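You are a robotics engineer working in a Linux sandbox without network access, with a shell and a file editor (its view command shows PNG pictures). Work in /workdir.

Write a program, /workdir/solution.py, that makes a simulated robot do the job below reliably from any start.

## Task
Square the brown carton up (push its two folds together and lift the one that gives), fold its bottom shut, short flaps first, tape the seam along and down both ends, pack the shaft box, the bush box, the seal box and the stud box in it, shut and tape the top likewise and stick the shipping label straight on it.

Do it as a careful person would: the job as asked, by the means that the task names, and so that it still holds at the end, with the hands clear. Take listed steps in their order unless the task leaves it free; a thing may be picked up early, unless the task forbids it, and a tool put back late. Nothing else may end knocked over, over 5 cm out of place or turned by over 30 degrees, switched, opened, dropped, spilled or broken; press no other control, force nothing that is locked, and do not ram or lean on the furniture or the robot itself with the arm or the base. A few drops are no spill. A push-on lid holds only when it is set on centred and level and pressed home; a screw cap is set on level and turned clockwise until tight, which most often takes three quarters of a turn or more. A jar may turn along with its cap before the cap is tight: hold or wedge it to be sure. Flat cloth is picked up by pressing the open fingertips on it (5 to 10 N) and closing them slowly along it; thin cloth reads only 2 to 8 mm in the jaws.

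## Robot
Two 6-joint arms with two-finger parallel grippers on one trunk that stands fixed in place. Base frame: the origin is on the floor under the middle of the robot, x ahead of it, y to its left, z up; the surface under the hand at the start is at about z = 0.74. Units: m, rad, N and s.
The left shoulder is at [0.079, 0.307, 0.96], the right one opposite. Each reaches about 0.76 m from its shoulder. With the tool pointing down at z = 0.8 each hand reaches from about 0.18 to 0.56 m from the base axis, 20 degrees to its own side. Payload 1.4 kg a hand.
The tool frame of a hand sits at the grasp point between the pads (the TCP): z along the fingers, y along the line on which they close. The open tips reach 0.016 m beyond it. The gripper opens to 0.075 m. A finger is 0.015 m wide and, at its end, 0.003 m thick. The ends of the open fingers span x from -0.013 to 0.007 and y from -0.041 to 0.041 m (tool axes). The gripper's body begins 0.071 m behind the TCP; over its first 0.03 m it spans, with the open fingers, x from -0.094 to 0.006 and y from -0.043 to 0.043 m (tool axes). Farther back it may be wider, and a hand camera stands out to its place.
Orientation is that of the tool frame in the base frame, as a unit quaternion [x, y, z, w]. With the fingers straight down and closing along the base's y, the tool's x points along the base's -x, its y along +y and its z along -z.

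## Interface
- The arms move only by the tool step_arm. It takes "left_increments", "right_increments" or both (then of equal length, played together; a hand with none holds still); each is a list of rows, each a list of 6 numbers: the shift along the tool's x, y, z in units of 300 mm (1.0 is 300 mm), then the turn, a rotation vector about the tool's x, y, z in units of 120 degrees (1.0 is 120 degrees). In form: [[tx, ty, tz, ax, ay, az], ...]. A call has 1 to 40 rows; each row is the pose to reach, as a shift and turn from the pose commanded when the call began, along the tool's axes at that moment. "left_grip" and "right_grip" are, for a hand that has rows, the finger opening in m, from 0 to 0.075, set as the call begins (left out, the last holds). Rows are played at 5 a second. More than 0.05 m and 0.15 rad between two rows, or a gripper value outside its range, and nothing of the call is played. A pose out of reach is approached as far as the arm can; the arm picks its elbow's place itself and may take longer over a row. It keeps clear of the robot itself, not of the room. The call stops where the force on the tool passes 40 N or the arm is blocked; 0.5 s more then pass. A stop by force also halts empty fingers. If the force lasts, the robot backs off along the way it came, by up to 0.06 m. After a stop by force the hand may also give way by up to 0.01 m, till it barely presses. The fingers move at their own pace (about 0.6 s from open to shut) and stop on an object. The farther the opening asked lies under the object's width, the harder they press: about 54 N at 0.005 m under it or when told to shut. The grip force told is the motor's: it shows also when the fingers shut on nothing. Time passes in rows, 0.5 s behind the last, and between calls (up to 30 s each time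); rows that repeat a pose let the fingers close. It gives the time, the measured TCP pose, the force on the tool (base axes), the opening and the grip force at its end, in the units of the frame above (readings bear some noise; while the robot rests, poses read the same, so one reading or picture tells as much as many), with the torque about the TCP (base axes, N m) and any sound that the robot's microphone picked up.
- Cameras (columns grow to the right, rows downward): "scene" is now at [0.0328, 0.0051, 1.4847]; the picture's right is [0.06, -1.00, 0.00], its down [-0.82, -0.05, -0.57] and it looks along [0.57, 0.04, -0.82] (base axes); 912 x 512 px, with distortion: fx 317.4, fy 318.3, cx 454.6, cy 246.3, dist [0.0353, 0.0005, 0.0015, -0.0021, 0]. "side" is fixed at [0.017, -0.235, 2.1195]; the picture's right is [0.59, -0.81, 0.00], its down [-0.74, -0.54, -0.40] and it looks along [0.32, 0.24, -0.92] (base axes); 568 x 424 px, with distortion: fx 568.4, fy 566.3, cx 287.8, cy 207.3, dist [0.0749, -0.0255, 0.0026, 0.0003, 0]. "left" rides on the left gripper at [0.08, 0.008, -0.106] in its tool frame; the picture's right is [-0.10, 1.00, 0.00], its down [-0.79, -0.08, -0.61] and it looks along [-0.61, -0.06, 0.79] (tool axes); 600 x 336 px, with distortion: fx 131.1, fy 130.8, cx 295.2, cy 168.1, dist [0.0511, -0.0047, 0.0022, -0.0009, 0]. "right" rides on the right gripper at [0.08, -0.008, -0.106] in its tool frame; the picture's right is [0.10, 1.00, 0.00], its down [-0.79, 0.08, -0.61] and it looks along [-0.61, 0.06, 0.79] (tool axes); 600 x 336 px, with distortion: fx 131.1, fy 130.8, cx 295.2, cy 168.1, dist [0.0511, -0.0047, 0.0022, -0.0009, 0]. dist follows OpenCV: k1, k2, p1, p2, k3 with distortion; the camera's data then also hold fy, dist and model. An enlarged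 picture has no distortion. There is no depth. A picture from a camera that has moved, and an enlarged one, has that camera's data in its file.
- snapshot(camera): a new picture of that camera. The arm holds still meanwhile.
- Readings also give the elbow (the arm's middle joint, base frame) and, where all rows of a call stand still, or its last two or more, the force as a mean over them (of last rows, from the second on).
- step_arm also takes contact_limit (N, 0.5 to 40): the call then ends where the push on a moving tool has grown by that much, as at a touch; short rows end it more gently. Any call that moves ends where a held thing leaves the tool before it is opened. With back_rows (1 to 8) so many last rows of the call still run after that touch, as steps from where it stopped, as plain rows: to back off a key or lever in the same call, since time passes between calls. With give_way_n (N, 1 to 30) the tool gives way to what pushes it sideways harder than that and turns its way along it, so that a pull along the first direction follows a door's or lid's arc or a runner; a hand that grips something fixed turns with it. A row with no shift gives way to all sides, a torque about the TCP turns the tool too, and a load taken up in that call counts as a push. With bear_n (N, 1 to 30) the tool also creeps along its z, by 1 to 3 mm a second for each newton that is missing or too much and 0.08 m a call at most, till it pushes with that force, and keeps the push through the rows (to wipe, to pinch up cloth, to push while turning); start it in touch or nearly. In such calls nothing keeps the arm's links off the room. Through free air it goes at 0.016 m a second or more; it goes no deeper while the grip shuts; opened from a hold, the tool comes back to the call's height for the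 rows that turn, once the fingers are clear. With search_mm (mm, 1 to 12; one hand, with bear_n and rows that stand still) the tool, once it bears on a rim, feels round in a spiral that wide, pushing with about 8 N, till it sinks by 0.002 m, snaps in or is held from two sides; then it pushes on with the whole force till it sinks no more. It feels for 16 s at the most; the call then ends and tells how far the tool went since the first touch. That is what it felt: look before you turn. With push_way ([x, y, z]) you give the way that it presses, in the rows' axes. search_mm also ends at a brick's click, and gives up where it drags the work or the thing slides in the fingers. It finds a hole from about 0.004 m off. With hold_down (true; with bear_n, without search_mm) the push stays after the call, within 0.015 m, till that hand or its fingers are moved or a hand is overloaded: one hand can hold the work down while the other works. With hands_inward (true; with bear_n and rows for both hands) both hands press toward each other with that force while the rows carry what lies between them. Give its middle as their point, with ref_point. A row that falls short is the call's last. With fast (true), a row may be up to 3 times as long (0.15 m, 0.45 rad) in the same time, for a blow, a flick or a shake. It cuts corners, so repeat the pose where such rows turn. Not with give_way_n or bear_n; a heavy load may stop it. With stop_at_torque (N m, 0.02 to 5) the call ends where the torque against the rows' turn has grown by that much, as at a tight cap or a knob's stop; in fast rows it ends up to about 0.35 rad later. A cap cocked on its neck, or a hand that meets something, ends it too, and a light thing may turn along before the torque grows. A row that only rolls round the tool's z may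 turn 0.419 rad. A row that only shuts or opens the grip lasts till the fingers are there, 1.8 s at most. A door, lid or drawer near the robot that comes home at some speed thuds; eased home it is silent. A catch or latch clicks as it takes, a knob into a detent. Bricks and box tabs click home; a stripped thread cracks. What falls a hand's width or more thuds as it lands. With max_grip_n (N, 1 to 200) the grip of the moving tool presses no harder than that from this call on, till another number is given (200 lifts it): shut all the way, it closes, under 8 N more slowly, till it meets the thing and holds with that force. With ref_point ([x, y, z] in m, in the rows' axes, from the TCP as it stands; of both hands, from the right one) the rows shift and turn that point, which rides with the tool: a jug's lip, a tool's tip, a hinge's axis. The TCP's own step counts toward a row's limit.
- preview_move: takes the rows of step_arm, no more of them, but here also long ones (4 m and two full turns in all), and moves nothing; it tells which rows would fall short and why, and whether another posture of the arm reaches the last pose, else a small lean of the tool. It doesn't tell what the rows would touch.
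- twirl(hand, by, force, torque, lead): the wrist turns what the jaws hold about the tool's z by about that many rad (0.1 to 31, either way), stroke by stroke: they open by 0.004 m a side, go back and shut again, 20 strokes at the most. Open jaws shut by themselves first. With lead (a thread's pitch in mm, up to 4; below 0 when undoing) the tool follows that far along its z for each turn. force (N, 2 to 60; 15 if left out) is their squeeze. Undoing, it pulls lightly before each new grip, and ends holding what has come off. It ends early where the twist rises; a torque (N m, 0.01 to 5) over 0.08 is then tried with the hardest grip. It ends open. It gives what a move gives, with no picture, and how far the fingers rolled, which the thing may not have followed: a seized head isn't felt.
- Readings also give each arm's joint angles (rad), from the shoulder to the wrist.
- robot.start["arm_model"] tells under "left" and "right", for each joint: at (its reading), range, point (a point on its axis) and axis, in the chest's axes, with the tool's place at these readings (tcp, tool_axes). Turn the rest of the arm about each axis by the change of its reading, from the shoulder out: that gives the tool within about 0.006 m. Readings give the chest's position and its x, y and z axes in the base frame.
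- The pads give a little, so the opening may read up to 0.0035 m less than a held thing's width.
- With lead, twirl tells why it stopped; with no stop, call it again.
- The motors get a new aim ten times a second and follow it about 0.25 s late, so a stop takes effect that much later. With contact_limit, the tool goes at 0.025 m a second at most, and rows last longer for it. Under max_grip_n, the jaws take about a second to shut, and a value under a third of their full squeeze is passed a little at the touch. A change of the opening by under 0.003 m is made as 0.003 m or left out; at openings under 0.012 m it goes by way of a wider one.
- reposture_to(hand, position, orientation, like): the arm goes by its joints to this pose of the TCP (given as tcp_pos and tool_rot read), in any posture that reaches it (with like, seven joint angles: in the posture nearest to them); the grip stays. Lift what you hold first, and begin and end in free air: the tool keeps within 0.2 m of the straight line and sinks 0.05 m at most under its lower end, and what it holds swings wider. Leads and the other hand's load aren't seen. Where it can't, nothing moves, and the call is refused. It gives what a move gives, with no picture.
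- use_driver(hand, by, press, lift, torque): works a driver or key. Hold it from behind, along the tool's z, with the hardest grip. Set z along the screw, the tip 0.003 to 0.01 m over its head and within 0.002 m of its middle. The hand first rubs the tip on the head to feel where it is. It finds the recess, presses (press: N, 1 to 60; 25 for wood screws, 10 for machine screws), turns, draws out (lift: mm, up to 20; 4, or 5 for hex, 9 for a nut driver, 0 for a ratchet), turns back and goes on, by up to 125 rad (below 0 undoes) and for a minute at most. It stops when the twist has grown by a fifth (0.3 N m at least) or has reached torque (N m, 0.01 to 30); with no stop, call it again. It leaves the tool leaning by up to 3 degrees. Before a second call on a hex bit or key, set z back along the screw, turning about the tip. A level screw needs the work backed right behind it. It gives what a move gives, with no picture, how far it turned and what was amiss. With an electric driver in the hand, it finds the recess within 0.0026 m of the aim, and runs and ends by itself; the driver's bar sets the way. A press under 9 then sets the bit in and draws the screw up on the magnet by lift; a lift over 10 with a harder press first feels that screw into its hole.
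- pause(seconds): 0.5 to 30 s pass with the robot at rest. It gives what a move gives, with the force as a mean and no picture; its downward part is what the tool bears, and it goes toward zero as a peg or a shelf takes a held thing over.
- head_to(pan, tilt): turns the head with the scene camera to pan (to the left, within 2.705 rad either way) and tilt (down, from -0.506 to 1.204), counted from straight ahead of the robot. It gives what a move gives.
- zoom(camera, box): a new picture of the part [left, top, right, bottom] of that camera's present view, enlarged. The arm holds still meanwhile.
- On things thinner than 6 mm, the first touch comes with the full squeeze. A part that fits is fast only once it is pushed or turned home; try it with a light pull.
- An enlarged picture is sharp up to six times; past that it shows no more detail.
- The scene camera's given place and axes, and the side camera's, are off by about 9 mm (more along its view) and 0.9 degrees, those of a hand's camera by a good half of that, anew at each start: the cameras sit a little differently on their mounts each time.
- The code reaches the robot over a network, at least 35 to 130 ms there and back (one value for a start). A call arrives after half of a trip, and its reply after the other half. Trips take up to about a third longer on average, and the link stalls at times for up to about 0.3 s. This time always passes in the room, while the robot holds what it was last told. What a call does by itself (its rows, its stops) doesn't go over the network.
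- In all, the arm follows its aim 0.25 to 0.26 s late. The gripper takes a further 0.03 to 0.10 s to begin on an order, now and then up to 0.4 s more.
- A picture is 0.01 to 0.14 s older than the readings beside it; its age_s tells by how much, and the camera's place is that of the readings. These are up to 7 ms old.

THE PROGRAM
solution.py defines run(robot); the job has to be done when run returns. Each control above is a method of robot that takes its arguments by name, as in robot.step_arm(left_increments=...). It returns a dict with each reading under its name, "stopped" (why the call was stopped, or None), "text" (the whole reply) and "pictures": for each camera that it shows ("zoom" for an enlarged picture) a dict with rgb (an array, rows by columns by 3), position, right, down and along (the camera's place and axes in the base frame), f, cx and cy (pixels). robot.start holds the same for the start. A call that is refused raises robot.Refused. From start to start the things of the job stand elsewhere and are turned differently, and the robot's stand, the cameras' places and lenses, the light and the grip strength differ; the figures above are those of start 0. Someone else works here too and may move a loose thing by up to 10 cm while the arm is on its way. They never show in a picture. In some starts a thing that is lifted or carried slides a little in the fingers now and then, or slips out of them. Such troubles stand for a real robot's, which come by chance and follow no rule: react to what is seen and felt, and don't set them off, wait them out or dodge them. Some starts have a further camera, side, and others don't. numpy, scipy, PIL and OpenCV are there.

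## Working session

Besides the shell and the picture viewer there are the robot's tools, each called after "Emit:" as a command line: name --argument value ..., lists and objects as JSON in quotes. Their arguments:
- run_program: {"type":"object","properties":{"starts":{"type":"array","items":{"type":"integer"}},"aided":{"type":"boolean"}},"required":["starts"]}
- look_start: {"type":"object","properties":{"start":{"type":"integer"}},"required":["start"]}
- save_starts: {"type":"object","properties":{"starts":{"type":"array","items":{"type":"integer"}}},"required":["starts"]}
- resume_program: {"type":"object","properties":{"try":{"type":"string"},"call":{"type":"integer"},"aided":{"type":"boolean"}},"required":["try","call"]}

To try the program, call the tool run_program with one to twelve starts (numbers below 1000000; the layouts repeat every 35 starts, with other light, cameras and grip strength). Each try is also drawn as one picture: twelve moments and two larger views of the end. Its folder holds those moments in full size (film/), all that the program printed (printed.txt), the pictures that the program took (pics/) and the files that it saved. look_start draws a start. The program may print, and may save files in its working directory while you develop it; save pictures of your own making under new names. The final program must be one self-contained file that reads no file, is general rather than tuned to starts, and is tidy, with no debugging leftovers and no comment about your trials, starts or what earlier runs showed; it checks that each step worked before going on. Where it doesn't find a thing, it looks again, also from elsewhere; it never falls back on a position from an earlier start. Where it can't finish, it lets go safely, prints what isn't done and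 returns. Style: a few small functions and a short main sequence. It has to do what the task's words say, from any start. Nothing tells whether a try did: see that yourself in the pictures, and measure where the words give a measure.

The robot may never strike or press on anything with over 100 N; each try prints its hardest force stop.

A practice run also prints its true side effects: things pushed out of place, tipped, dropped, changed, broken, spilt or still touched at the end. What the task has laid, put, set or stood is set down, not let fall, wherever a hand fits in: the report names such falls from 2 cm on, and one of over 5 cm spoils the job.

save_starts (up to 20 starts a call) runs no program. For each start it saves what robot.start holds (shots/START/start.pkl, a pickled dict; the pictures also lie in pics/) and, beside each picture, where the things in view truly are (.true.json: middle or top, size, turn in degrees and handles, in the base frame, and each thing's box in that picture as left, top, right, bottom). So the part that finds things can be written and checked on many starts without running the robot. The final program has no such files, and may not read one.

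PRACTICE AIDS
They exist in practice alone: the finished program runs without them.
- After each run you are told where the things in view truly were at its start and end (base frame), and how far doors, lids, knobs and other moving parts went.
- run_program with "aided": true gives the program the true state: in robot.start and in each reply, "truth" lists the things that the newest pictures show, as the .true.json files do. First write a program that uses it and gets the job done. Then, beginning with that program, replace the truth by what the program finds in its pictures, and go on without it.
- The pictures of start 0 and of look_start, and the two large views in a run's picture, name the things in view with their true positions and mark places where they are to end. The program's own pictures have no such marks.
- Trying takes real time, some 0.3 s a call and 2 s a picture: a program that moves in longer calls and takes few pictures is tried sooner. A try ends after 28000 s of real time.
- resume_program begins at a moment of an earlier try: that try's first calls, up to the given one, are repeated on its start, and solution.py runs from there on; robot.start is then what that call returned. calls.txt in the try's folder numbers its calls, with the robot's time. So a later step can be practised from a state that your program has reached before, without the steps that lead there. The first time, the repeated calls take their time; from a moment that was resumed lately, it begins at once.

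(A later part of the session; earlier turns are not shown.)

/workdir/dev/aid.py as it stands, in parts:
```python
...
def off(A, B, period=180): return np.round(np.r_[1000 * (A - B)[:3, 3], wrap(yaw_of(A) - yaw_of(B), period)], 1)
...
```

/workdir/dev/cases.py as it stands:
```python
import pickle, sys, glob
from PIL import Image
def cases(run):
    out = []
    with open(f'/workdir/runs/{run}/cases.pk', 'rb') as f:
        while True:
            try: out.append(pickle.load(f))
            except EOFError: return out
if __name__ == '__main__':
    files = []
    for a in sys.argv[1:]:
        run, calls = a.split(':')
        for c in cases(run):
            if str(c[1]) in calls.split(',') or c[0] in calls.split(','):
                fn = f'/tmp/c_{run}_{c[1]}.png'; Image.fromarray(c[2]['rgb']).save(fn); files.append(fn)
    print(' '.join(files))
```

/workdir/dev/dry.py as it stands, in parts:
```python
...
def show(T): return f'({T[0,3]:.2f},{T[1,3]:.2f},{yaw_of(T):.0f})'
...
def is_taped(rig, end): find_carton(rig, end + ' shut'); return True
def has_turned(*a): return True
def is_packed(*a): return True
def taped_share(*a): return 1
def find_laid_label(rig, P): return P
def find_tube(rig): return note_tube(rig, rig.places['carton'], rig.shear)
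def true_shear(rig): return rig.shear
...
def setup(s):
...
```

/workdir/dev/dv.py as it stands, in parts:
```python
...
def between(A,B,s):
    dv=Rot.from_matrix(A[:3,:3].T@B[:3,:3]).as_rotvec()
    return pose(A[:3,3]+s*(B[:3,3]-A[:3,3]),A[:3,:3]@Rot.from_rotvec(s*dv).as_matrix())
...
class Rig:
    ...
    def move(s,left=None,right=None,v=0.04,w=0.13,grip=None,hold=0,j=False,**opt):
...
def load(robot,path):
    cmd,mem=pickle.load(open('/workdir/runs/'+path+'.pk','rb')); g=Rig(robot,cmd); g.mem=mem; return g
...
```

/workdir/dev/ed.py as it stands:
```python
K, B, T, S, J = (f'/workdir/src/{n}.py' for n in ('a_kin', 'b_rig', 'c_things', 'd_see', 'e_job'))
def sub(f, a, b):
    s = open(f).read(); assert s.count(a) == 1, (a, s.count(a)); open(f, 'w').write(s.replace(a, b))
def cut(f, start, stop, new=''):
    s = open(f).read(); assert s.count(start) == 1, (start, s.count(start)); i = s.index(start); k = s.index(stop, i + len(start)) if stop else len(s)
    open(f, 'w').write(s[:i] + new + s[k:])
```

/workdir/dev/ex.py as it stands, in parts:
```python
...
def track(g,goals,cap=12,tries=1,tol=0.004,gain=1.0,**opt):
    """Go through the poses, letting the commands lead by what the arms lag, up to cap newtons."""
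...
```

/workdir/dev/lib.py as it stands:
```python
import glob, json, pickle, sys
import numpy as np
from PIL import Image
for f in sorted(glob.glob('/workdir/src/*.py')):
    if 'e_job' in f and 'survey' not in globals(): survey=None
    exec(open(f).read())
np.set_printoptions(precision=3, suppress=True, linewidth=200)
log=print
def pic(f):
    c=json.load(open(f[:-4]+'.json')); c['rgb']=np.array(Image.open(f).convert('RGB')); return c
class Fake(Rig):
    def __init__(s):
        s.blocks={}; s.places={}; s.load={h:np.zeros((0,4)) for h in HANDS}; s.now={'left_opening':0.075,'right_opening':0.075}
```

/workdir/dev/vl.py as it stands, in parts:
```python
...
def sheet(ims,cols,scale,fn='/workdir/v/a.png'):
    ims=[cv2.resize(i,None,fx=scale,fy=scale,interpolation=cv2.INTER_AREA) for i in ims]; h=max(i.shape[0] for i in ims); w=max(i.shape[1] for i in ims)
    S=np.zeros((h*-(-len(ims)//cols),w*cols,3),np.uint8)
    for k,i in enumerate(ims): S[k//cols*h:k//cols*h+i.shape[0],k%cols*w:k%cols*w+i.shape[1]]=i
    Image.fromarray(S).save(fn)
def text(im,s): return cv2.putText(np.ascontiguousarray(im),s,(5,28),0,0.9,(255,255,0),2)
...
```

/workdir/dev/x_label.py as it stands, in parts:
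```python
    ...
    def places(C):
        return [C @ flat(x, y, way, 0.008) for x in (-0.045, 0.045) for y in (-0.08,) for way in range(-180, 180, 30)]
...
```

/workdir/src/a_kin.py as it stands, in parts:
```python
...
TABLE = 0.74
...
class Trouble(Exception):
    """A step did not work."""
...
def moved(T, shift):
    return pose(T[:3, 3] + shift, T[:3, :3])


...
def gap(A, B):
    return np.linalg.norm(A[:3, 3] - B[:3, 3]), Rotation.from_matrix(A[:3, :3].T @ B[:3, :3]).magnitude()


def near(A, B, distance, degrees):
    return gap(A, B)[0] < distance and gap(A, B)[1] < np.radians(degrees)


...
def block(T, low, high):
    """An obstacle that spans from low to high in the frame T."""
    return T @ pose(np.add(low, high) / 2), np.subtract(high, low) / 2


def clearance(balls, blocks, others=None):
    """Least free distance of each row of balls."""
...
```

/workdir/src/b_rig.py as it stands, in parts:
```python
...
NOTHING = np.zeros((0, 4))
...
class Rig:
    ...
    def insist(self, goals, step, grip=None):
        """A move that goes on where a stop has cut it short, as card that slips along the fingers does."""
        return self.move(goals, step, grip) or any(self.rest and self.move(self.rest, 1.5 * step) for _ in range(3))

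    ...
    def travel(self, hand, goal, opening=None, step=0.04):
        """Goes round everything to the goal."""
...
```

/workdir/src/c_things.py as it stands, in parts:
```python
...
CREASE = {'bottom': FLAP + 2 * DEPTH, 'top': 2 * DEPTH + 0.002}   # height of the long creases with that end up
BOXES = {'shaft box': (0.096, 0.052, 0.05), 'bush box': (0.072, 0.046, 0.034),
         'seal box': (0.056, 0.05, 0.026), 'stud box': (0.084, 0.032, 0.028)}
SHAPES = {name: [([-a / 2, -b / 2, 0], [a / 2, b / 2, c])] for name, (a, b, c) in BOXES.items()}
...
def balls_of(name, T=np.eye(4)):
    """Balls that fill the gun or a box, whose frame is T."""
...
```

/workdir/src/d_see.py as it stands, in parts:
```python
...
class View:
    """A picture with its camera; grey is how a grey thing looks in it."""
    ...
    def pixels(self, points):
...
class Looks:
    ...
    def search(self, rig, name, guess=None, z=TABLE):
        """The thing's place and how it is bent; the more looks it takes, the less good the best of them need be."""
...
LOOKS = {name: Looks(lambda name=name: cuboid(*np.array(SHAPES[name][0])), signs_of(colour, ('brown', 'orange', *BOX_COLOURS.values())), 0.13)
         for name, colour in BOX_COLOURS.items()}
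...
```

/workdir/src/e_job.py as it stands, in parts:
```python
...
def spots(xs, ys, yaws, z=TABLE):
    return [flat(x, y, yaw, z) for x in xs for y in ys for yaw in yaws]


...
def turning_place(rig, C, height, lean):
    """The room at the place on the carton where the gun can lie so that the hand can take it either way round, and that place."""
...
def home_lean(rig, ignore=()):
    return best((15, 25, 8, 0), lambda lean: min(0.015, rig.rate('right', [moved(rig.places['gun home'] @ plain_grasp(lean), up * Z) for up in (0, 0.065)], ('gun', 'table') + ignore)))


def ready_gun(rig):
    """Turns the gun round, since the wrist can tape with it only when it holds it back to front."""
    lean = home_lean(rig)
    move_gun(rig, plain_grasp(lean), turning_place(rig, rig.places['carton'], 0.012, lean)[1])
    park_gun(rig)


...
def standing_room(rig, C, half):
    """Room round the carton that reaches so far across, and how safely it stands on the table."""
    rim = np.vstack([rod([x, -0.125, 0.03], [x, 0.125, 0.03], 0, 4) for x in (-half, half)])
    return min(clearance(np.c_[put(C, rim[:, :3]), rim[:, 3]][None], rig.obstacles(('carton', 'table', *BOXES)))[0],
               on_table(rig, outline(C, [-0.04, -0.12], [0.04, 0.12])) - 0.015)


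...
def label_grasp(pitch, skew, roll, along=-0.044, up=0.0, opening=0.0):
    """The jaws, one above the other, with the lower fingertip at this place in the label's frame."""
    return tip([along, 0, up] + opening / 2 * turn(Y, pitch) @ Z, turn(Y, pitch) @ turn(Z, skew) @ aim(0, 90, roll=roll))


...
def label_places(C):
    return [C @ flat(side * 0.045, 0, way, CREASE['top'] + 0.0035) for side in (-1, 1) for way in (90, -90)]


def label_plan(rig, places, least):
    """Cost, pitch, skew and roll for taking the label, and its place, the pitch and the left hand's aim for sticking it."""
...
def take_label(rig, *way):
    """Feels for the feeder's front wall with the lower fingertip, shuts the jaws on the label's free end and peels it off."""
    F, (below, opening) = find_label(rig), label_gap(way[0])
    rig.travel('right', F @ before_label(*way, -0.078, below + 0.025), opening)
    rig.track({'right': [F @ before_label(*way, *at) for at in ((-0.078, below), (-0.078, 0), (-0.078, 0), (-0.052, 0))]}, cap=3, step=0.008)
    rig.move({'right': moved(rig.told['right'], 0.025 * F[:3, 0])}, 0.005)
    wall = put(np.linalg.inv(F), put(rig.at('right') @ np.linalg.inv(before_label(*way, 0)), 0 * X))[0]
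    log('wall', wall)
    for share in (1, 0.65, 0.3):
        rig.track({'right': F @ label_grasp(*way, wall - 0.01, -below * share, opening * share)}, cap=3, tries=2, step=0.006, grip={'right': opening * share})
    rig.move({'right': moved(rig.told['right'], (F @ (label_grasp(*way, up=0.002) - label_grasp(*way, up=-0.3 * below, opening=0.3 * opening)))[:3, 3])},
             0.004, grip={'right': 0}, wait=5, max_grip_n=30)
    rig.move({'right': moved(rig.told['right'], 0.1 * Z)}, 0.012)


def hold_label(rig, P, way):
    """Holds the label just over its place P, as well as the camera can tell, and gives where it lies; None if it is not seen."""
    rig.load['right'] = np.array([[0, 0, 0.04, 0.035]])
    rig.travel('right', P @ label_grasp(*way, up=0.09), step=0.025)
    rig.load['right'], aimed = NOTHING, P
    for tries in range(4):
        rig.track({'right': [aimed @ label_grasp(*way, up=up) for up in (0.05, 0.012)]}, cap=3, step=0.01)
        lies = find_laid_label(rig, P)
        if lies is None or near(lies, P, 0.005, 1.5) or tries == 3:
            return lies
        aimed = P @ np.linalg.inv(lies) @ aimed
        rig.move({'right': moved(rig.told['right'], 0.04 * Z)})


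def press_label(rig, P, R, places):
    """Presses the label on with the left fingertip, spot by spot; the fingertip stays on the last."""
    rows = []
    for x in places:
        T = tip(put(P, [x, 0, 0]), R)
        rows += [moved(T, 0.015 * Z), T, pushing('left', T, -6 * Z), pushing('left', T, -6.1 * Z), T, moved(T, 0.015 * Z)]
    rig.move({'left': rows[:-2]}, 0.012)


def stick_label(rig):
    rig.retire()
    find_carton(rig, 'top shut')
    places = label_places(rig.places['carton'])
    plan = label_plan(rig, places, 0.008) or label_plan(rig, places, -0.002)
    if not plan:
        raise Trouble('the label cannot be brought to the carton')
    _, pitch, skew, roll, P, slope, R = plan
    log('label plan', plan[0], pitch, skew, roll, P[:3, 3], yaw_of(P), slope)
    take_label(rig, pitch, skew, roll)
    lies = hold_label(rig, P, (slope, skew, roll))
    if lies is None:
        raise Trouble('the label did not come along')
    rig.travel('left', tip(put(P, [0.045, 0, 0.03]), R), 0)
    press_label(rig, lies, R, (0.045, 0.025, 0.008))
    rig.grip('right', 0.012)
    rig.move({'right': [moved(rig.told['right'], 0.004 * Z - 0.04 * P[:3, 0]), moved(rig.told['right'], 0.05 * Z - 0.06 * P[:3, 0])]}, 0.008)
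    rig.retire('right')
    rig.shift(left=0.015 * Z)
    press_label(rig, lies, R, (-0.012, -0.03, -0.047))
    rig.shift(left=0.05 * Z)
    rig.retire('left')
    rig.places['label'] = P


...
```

```bash
cd /workdir && grep -c . src/*.py; grep -n "def check_label" src/e_job.py; tail -3 solution.py; for s in 53 9 0; do echo "--- $s"; grep "take_label" runs/082_start$s/t.txt | head -22 | sed 's/C\[[^ ]* [^ ]* [^ ]*//; s/<stick_label//; s/<attempt//' | cut -c1-170; done
```

```text
src/a_kin.py:205
src/b_rig.py:163
src/c_things.py:46
src/d_see.py:487
src/e_job.py:950
1150:def check_label(rig):
    globals().update(find_carton=fake, label_places=places)
    return (STEPS[0], STEPS[1], ('label', stick_label), ('check', check_label))
FROM, FIRST, LAST = None, 0, min(99, len(STEPS) - 1)
--- 53
56 70 travel<take_label  bw=178 R[-94, -473, 123]F[0, 0, 0]o72   
57 72 track<take_label  bw=178 R[-94, -473, 98]F[0, 0, 0]o72   
59 73 track<take_label  bw=178 R[-95, -472, 66]F[1, 0, -1]o72   
60 74 track<take_label  bw=178 R[-94, -472, 66]F[1, 0, -1]o72   
61 76 track<take_label  bw=178 R[-66, -473, 66]F[0, 0, 0]o72   
63 78 take_label  bw=178 R[-45, -471, 66]F[3, 1, -2]o72   
64 79 track<take_label  bw=178 R[-55, -474, 65]F[-1, 0, 1]o72   
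65 80 track<take_label  bw=178 R[-64, -471, 69]F[-2, -1, 2]o47   
67 81 track<take_label  bw=178 R[-75, -474, 72]F[-1, 0, 1]o22 ship[316, -410, 820]/-90/0  
68 83 take_label  bw=178 R[-74, -475, 85]F[-4, -1, 0]o0 ship[320, -410, 829]/-90/0  
69 86 take_label  bw=178 R[-83, -471, 177]F[-2, -1, 2]o0 ship[293, -406, 889]/-91/58  
86 110 travel<take_label  bw=178 R[-75, -457, 122]F[0, 0, 0]o72 ship[258, -435, 811]/-60/104 red [366, -562, 769]/172/0  
87 112 track<take_label  bw=178 R[-76, -456, 97]F[0, 0, 0]o72 ship[253, -430, 790]/-64/119  
89 113 track<take_label  bw=178 R[-75, -457, 68]F[2, 1, -2]o72 ship[247, -431, 773]/-48/127  
90 114 track<take_label  bw=178 R[-76, -455, 64]F[1, 0, 0]o72 ship[246, -429, 772]/-42/129  
91 116 track<take_label  bw=178 R[-52, -451, 67]F[3, 1, -2]o72 ship[257, -430, 776]/-51/115  
93 118 take_label  bw=178 R[-45, -449, 57]F[10, 4, -5]o72 ship[260, -434, 772]/-37/110  
94 119 track<take_label  bw=178 R[-53, -454, 63]F[-1, -1, 2]o72 ship[261, -438, 774]/-29/113  
95 120 track<take_label  bw=178 R[-62, -458, 70]F[-1, -1, 1]o47 ship[267, -437, 778]/-10/101  
97 122 track<take_label  bw=178 R[-73, -455, 72]F[-2, -1, 2]o26   
98 124 take_label  bw=178 R[-82, -456, 77]F[0, 0, 0]o0   
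99 126 take_label  bw=178 R[-83, -456, 174]F[-1, 0, 2]o0   
--- 9
56 73 travel<take_label  bw=178 R[-105, -472, 120]F[-9, 1, 6]o47   
57 74 track<take_label  bw=178 R[-107, -473, 95]F[-4, 0, 2]o47   
59 76 track<take_label  bw=178 R[-110, -473, 70]F[0, 0, 0]o47   
60 77 track<take_label  bw=178 R[-109, -472, 69]F[0, 0, 0]o47   
61 78 track<take_label  bw=178 R[-85, -471, 71]F[3, -1, -2]o47   
63 80 take_label  bw=178 R[-62, -471, 67]F[4, 0, -2]o47   
64 81 track<take_label  bw=178 R[-72, -473, 68]F[-1, 0, 1]o47   
65 82 track<take_label  bw=178 R[-78, -474, 72]F[1, 0, 0]o31   
67 84 track<take_label  bw=178 R[-78, -474, 77]F[-1, 0, 0]o14 ship[365, -460, 819]/-90/0  
68 84 track<take_label  bw=178 R[-81, -474, 77]F[1, 0, -2]o14   
69 86 take_label  bw=178 R[-81, -474, 80]F[-7, 1, 3]o8 ship[358, -460, 838]/-90/39  
71 89 take_label  bw=178 R[-88, -472, 145]F[-41, 8, 30]o0 ship[346, -458, 857]/-90/46  stopped in row 7 (right hand): the held thing left the tool; the comma
--- 0
65 82 travel<take_label  bw=178 R[-231, -364, 116]F[0, 0, 0]o31   
66 83 track<take_label  bw=178 R[-233, -365, 91]F[0, 0, 0]o31   
68 84 track<take_label  bw=178 R[-231, -365, 74]F[0, 0, 0]o31   
69 85 track<take_label  bw=178 R[-231, -364, 74]F[0, 1, 0]o31   
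70 86 track<take_label  bw=178 R[-213, -384, 74]F[0, 0, -1]o31   
72 88 take_label  bw=178 R[-202, -399, 73]F[2, -5, -1]o31   
73 89 track<take_label  bw=178 R[-208, -392, 70]F[0, 1, 1]o31   
74 90 track<take_label  bw=178 R[-209, -392, 73]F[0, 0, 1]o31   
76 91 track<take_label  bw=178 R[-210, -391, 75]F[0, 0, 1]o20   
77 92 track<take_label  bw=178 R[-210, -391, 75]F[0, 0, 0]o10   
78 94 take_label  bw=178 R[-210, -391, 75]F[0, 1, 1]o4   
80 97 take_label  bw=178 R[-212, -392, 173]F[0, 1, 2]o0 ship[436, -340, 890]/-117/32  
```

```bash
cd /workdir && ls -la runs/082_start9 runs/082_start0 | head -30; du -sh runs; ls runs/*/cases.pk | wc -l; for s in 9 0 31 98 15; do echo "--- $s"; grep "take_label" runs/082_start$s/t.txt | tail -4 | sed 's/C\[[^ ]* [^ ]* [^ ]*//; s/<stick_label//; s/<attempt//; s/bw=178//' | cut -c1-170; done; python3 - <<'EOF'
import json,glob
for f in glob.glob('/workdir/shots/9/*.true.json')+glob.glob('/workdir/shots/9/pics/*scene*.true.json'):
    for x in (lambda d: d if isinstance(d,list) else d.get('things',d))(json.load(open(f))):
        if 'label' in str(x)[:60]: print(x)
    break
EOF
```

```text
runs/082_start0:
total 6896
drwxr-xr-x   2 agent agent    4096 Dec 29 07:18 .
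drwxr-xr-x 169 agent agent    4096 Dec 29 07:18 ..
-rw-r--r--   1 agent agent    2117 Jan  1  1970 calls.txt
-rw-r--r--   1 agent agent 1240574 Jan  1  1970 film.png
-rw-r--r--   1 agent agent    2898 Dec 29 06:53 o.txt
-rw-r--r--   1 agent agent       0 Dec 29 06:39 printed.txt
-rw-r--r--   1 agent agent  130464 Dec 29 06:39 solution.py
-rw-r--r--   1 agent agent 5664192 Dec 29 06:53 steps.pk
-rw-r--r--   1 agent agent    6591 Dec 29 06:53 t.txt

runs/082_start9:
total 45296
drwxr-xr-x   2 agent agent     4096 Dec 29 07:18 .
drwxr-xr-x 169 agent agent     4096 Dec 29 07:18 ..
-rw-r--r--   1 agent agent     1944 Jan  1  1970 calls.txt
-rw-r--r--   1 agent agent 39317503 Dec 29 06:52 cases.pk
-rw-r--r--   1 agent agent  1240608 Jan  1  1970 film.png
-rw-r--r--   1 agent agent     2708 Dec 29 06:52 o.txt
-rw-r--r--   1 agent agent        0 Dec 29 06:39 printed.txt
-rw-r--r--   1 agent agent   130464 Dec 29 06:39 solution.py
-rw-r--r--   1 agent agent  5664963 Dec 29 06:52 steps.pk
-rw-r--r--   1 agent agent     6649 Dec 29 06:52 t.txt
2.1G	runs
46
--- 9
67 84 track<take_label   R[-78, -474, 77]F[-1, 0, 0]o14 ship[365, -460, 819]/-90/0  
68 84 track<take_label   R[-81, -474, 77]F[1, 0, -2]o14   
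69 86 take_label   R[-81, -474, 80]F[-7, 1, 3]o8 ship[358, -460, 838]/-90/39  
71 89 take_label   R[-88, -472, 145]F[-41, 8, 30]o0 ship[346, -458, 857]/-90/46  stopped in row 7 (right hand): the held thing left the tool; the comma
--- 0
76 91 track<take_label   R[-210, -391, 75]F[0, 0, 1]o20   
77 92 track<take_label   R[-210, -391, 75]F[0, 0, 0]o10   
78 94 take_label   R[-210, -391, 75]F[0, 1, 1]o4   
80 97 take_label   R[-212, -392, 173]F[0, 1, 2]o0 ship[436, -340, 890]/-117/32  
--- 31
67 84 track<take_label   R[-89, -534, 78]F[-1, 2, -1]o18 ship[301, -463, 822]/-118/0  
68 84 track<take_label   R[-92, -534, 77]F[-1, 1, -2]o18   
69 86 take_label   R[-92, -530, 80]F[-3, 5, 0]o9 ship[293, -457, 840]/-118/42  
71 89 take_label   R[-103, -526, 170]F[0, 0, 0]o0 ship[274, -448, 880]/-118/58  
--- 98
71 87 track<take_label   R[-69, -474, 70]F[-1, 0, 1]o40   
73 88 track<take_label   R[-75, -473, 73]F[-4, 0, 3]o18 ship[366, -360, 821]/-90/0  
74 90 take_label   R[-77, -473, 82]F[-2, 0, 1]o1 ship[366, -360, 828]/-90/0  
75 92 take_label   R[-84, -470, 176]F[-2, -1, 1]o1 ship[343, -357, 889]/-90/54  
--- 15
68 91 track<take_label   R[-73, -472, 76]F[0, 0, -1]o18 ship[366, -310, 822]/-90/0  
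69 92 track<take_label   R[-74, -472, 74]F[-1, 0, -1]o21   
70 94 take_label   R[-77, -472, 84]F[-1, 0, -3]o0 ship[364, -310, 830]/-91/1  
72 97 take_label   R[-90, -476, 172]F[-2, 2, 2]o0 ship[330, -313, 883]/-91/61  
{'name': 'shipping label', 'centre': [0.365, -0.46, 0.815], 'size': [0.076, 0.114, 0.0], 'yaw': -90.0, 'tilt': 0, 'foot_top_z': [0.814, 0.816], 'box': [679, 256, 736, 311]}
```

View /workdir/runs/082_start9/film.png

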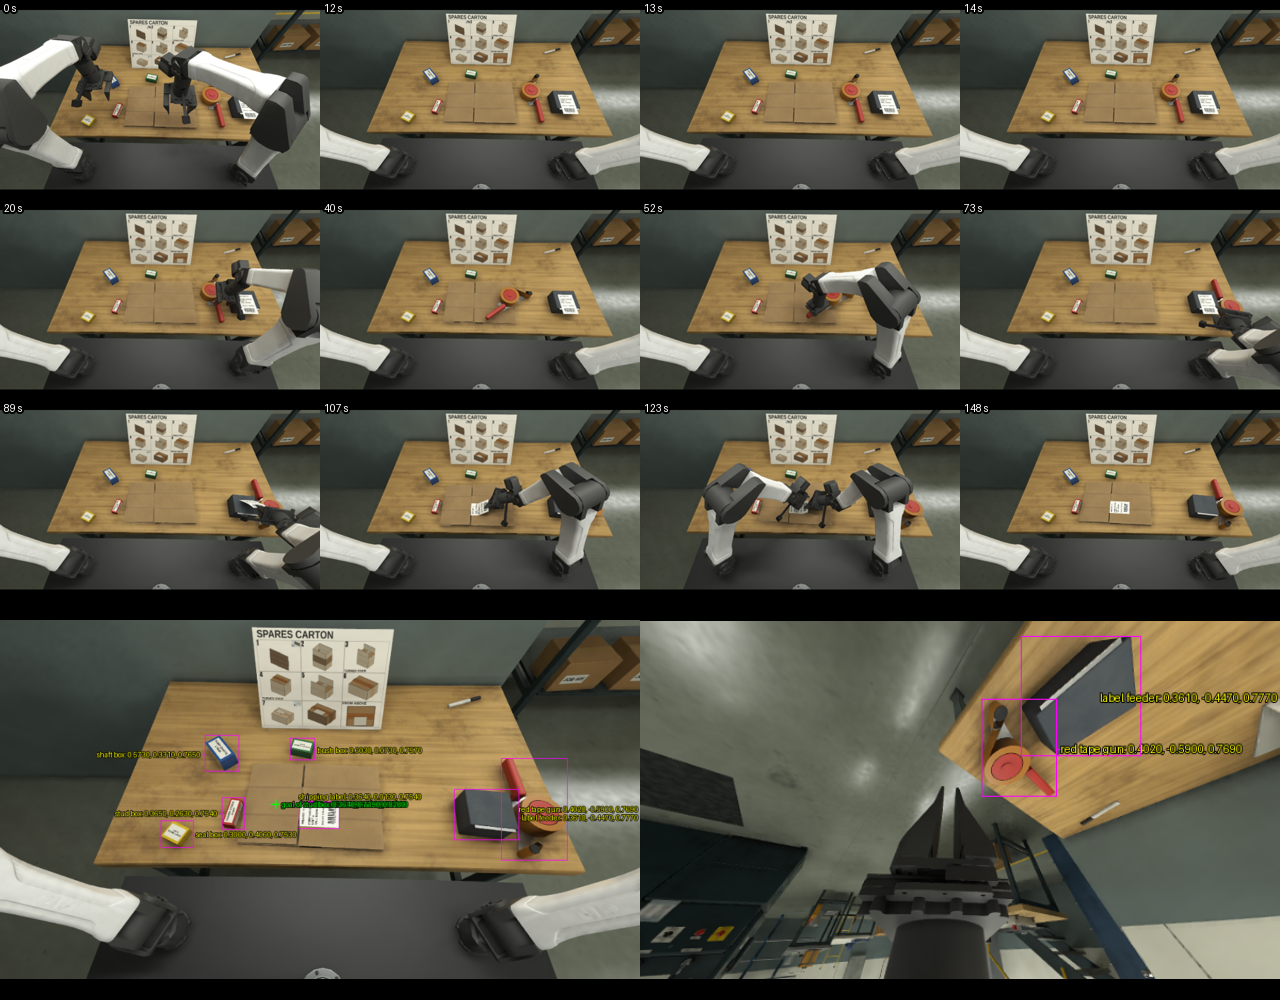

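```bash
cd /workdir && cat > /tmp/t3.py <<'EOF'
exec(open('/workdir/dev/vl.py').read())
cs=cases('082_start9'); print([(c[0],c[1]) for c in cs if c[1]>52][:14])
ims=[]
for c in cs:
    if c[1] in (55,66,70,72) or c[0]=='snap' and 60<c[1]<74:
        v=View(c[2],c[6][0]); x=c[3].get('label feeder'); print(c[1],x and (x['centre'],x['size'],x['yaw'],x['tilt']))
        p=v.pixels(np.array([0.34,-0.46,0.815])).astype(int); im=c[2]['rgb'].copy()
        for a in (-0.057,-0.044,-0.034):
            for y in (-0.062,0.062): cv2.circle(im,tuple(v.pixels(np.array([0.365+a,-0.46+y,0.815])).astype(int)),2,(255,0,0),-1)
        ims.append(text(im[max(0,p[1]-170):p[1]+150,max(0,p[0]-230):p[0]+230],str(c[1])))
sheet(ims,3,1)
EOF
python3 /tmp/t3.py
```

```text
[('fit tube', 54), ('fit label', 55), ('snap', 58), ('snap', 62), ('snap', 66), ('snap', 70), ('snap', 75), ('fit label', 77), ('snap', 79), ('fit label', 82), ('snap', 84), ('fit label', 87), ('snap', 89), ('fit label', 92)]
55 ([0.391, -0.46, 0.777], [0.12, 0.118, 0.075], -90.0, 0)
62 ([0.391, -0.46, 0.777], [0.12, 0.118, 0.075], -90.0, 0)
66 ([0.391, -0.46, 0.777], [0.12, 0.118, 0.075], -90.0, 0)
70 ([0.391, -0.46, 0.777], [0.12, 0.118, 0.075], -90.0, 0)
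```

View /workdir/v/a.png

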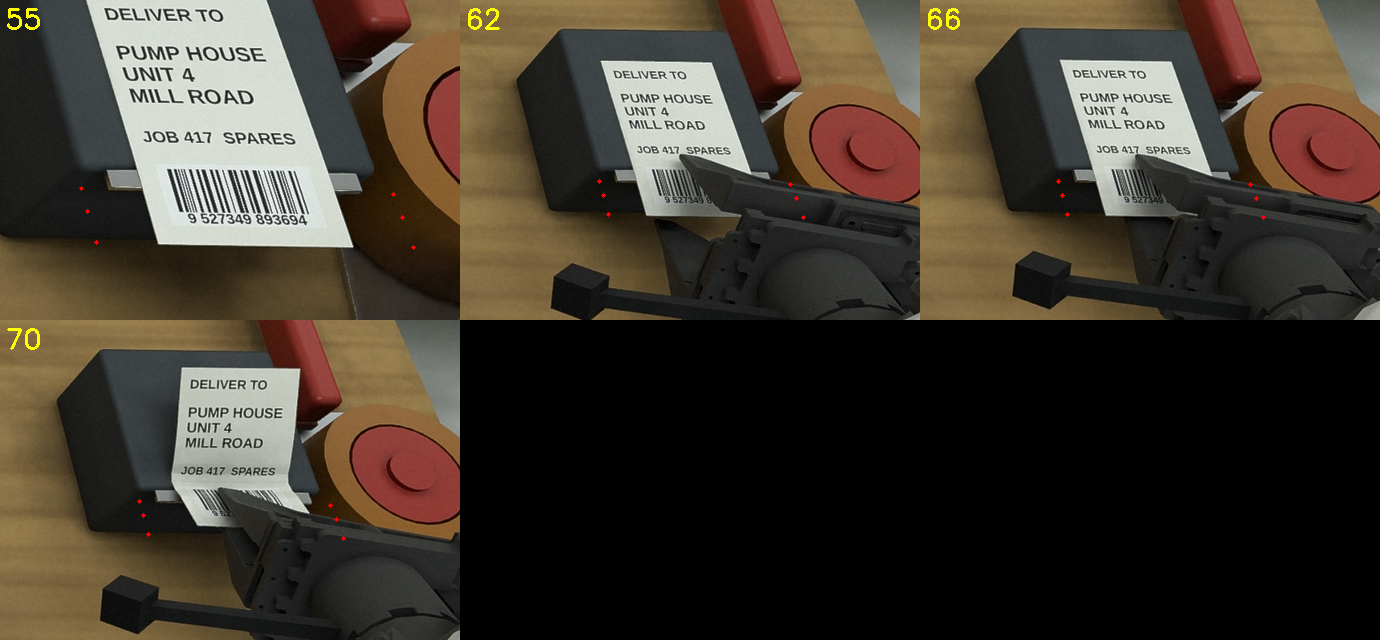

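```bash
cd /workdir && cat > /tmp/e6.py <<'EOF'
exec(open('/workdir/dev/ed.py').read())
sub(J, "    \"\"\"Feels for the feeder's front wall with the lower fingertip, shuts the jaws on the label's free end and peels it off.\"\"\"",
       "    \"\"\"Feels for the feeder's wall with the lower fingertip, shuts the jaws on the label clear of the feeder's lip and peels it off.\"\"\"")
sub(J, "0.025 * F[:3, 0])}, 0.005)", "0.032 * F[:3, 0])}, 0.005)")
sub(J, "wall - 0.01, ", "wall - 0.0175, ")
sub(J, "    rig.move({'right': moved(rig.told['right'], 0.1 * Z)}, 0.012)\n", "    rig.insist({'right': moved(rig.told['right'], 0.1 * Z)}, 0.012)\n")
cut(J, "def hold_label(rig, P, way):", "def press_label", '''def hold_label(rig, P, way):
    """Lays the label on its place P, drawing back so that it cannot buckle, until the camera sees it lie straight; gives where it lies."""
    stages, aimed = ((0.01, 0.1), (-0.015, 0.065), (-0.032, 0.035), (-0.044, 0.014)), P
    rig.load['right'] = np.array([[0, 0, 0.04, 0.035]])
    rig.travel('right', P @ label_grasp(*way, *stages[0]), step=0.025)
    rig.load['right'] = NOTHING
    for tries in range(4):
        rig.track({'right': [aimed @ label_grasp(*way, *at) for at in stages]}, cap=3, step=0.012)
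        lies = find_laid_label(rig, P)
        if lies is not None:
            if near(lies, P, 0.008 + 0.005 * tries, 2.5 + tries):
                return lies
            aimed = P @ between(np.eye(4), np.linalg.inv(lies) @ P, 0.8) @ np.linalg.inv(P) @ aimed
        rig.move({'right': [moved(rig.told['right'], (along + 0.044) * P[:3, 0] + (up - 0.014) * Z) for along, up in stages[::-1]]}, 0.015)
    raise Trouble('the label could not be laid straight')


''')
sub(J, '''    if lies is None:
        raise Trouble('the label did not come along')
''', '')
sub(J, "    take_label(rig, pitch, skew, roll)\n", "    if label_waits(rig):\n        take_label(rig, pitch, skew, roll)\n")
sub(S, "def find_tube(rig):", '''def label_waits(rig):
    """Whether the label is still on its feeder."""
    try:
        return gap(LOOKS['label'].search(rig, 'label', rig.places['label'], TABLE + 0.075)[0], rig.places['label'])[0] < 0.13
    except Trouble:
        return False


def find_tube(rig):''')
sub('/workdir/dev/dry.py', "def has_turned(*a): return True", "def has_turned(*a): return True\ndef label_waits(*a): return True")
EOF
python3 /tmp/e6.py; cat > /tmp/t4.py <<'EOF'
import sys
exec(open('/workdir/dev/dry.py').read().split("if __name__")[0])
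NOISE=0
for s in map(int,sys.argv[1:]):
    RNG=np.random.default_rng(s); rig=setup(s); ready_gun(rig)
    for b in BOXES: del rig.blocks[b]
    del rig.blocks['carton']
    lean=home_lean(rig); print(s,'gun',show(rig.places['gun home']),'lean',lean,'park',show(rig.places['gun']),'label',show(rig.places['label']),'edge',round(rig.table[0][0,3]-0.35,2), 'leaflet', round(rig.blocks['leaflet'][0][0][0,3]-0.09,2))
    for yaw in (25,0,90,55,-25):
        out=[]
        for C in spots((0.41,0.44,0.48),(0.05,0.13),[yaw]):
            ap=clearance(balls_of('gun', rig.places['gun home'])[None], [block(C, *SHAPES['top shut'][0])])[0]-0.02
            p=label_plan(rig,label_places(C),0.008)
            out.append(f"{1000*min(ap,standing_room(rig,C,0.1)):.0f}/{1000*turning_place(rig,C,CREASE['top']+0.003,lean)[0]:.0f}/{p and round(p[0])}")
        print('  ',yaw,*out)
EOF
export OMP_NUM_THREADS=1 OPENBLAS_NUM_THREADS=1; (python3 /tmp/t4.py 1 14 17 > /tmp/o0.txt 2>&1 & python3 /tmp/t4.py 21 32 33 > /tmp/o1.txt 2>&1; wait); cat /tmp/o0.txt /tmp/o1.txt
```

```text
1 gun (0.53,-0.33,7) lean 15 park (0.40,-0.57,90) label (0.54,-0.52,14) edge 0.32 leaflet 0.8
   25 -12/29/None -12/5/None 18/25/None 18/-59/None 58/17/None 58/-77/None
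   0 35/31/None 35/8/None 65/28/None 65/1/None 105/21/None 105/-77/None
   90 -45/25/None -45/-66/None -15/21/None -15/-77/None 25/13/None 25/-77/None
   55 -46/23/None -46/-77/None -16/17/None -16/-77/None 24/7/None 24/-77/None
   -25 -12/30/None -12/5/None 18/27/None 18/-55/None 58/21/None 58/-77/None
14 gun (0.44,-0.16,-6) lean 15 park (0.40,-0.51,-165) label (0.30,-0.37,9) edge 0.22 leaflet 0.67
   25 18/29/None 84/5/None 5/25/None 78/-59/None -12/17/None 53/-77/None
   0 5/31/None 85/8/None 5/28/None 85/1/None 5/21/None 85/-77/None
   90 40/25/None 51/-66/None 40/21/None 81/-77/None 40/13/None 71/-77/None
   55 -8/23/None 50/-77/None -15/17/None 65/-77/None 1/7/None 37/-77/None
   -25 -5/30/None 69/5/None -14/27/None 60/-55/None -15/21/None 53/-77/None
17 gun (0.54,-0.29,0) lean 15 park (0.37,-0.60,105) label (0.49,-0.46,19) edge 0.3 leaflet 0.75
   25 12/29/None 12/5/None 42/25/None 42/-59/None 82/17/None 82/-77/None
   0 59/31/None 59/8/None 89/28/None 89/1/None 129/21/None 129/-77/None
   90 -21/25/None -21/-66/None 9/21/None 9/-77/None 49/13/None 49/-77/None
   55 -22/23/None -22/-77/None 8/17/None 8/-77/None 48/7/None 48/-77/None
   -25 12/30/None 12/5/None 42/27/None 42/-55/None 82/21/None 82/-77/None
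21 gun (0.61,-0.28,0) lean 15 park (0.43,-0.51,105) label (0.56,-0.45,33) edge 0.37 leaflet 0.84
   25 -60/29/None -60/5/None -30/25/None -30/-59/None 10/17/None 10/-77/None
   0 -13/31/None -13/8/None 17/28/None 17/1/None 57/21/None 57/-77/None
   90 -93/25/None -93/-66/None -63/21/None -63/-77/None -23/13/None -23/-77/None
   55 -94/23/None -94/-77/None -64/17/None -64/-77/None -24/7/None -24/-77/None
   -25 -60/30/None -60/5/None -30/27/None -30/-55/None 10/21/None 10/-77/None
32 gun (0.38,-0.20,2) lean 8 park (0.37,-0.51,180) label (0.32,-0.36,0) edge 0.21 leaflet 0.65
   25 24/29/None 96/4/None 14/24/None 76/-77/None 23/14/None 37/-77/None
   0 40/31/None 120/9/None 40/27/None 119/-51/None 40/20/None 80/-77/None
   90 67/25/None 67/-64/None 75/20/None 94/-77/None 55/10/None 55/-77/None
   55 31/22/None 66/-77/None 44/16/None 60/-77/None 21/3/None 21/-77/None
   -25 18/30/None 95/6/None 28/27/None 76/-54/None 37/20/None 37/-77/None
33 gun (0.44,-0.31,7) lean 15 park (0.28,-0.63,75) label (0.45,-0.54,-4) edge 0.21 leaflet 0.7
   25 96/29/None 96/5/None 119/25/None 119/-59/None 80/17/None 80/-77/None
   0 138/31/None 138/8/None 150/28/None 162/1/None 123/21/None 123/-77/None
   90 63/25/None 63/-66/None 93/21/None 93/-77/None 98/13/None 98/-77/None
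   55 62/23/None 62/-77/None 92/17/None 92/-77/None 64/7/None 64/-77/None
   -25 96/30/None 96/5/None 119/27/None 119/-55/None 80/21/None 80/-77/None
```

```bash
cd /workdir; ls; wc -l src/*.py dev/*.py; cat /tmp/t4.py 2>/dev/null | head -60; nproc; free -g
```

```text
build.py
dev
mont.py
pics
runs
shots
solution.py
src
src_078
src_081
start0
tools_ov.py
v
   291 src/a_kin.py
   198 src/b_rig.py
    56 src/c_things.py
   629 src/d_see.py
  1210 src/e_job.py
   129 dev/aid.py
   129 dev/aid_old.py
    16 dev/cases.py
    21 dev/col.py
    49 dev/debug.py
   127 dev/dry.py
   146 dev/dv.py
     6 dev/ed.py
    45 dev/ev.py
    86 dev/ex.py
    69 dev/kin.py
    13 dev/lib.py
    31 dev/ov.py
    30 dev/plan.py
    22 dev/tapes.py
    18 dev/tops.py
    55 dev/vl.py
    12 dev/x_crack.py
    14 dev/x_data.py
    12 dev/x_fetch.py
    22 dev/x_fric.py
     7 dev/x_label.py
    13 dev/x_probe.py
    10 dev/x_t.py
  3466 total
import sys
exec(open('/workdir/dev/dry.py').read().split("if __name__")[0])
NOISE=0
for s in map(int,sys.argv[1:]):
    RNG=np.random.default_rng(s); rig=setup(s); ready_gun(rig)
    for b in BOXES: del rig.blocks[b]
    del rig.blocks['carton']
    lean=home_lean(rig); print(s,'gun',show(rig.places['gun home']),'lean',lean,'park',show(rig.places['gun']),'label',show(rig.places['label']),'edge',round(rig.table[0][0,3]-0.35,2), 'leaflet', round(rig.blocks['leaflet'][0][0][0,3]-0.09,2))
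    for yaw in (25,0,90,55,-25):
        out=[]
        for C in spots((0.41,0.44,0.48),(0.05,0.13),[yaw]):
            ap=clearance(balls_of('gun', rig.places['gun home'])[None], [block(C, *SHAPES['top shut'][0])])[0]-0.02
            p=label_plan(rig,label_places(C),0.008)
            out.append(f"{1000*min(ap,standing_room(rig,C,0.1)):.0f}/{1000*turning_place(rig,C,CREASE['top']+0.003,lean)[0]:.0f}/{p and round(p[0])}")
        print('  ',yaw,*out)
2
               total        used        free      shared  buff/cache   available
Mem:               3           0           3           0           0           3
Swap:              0           0           0
```

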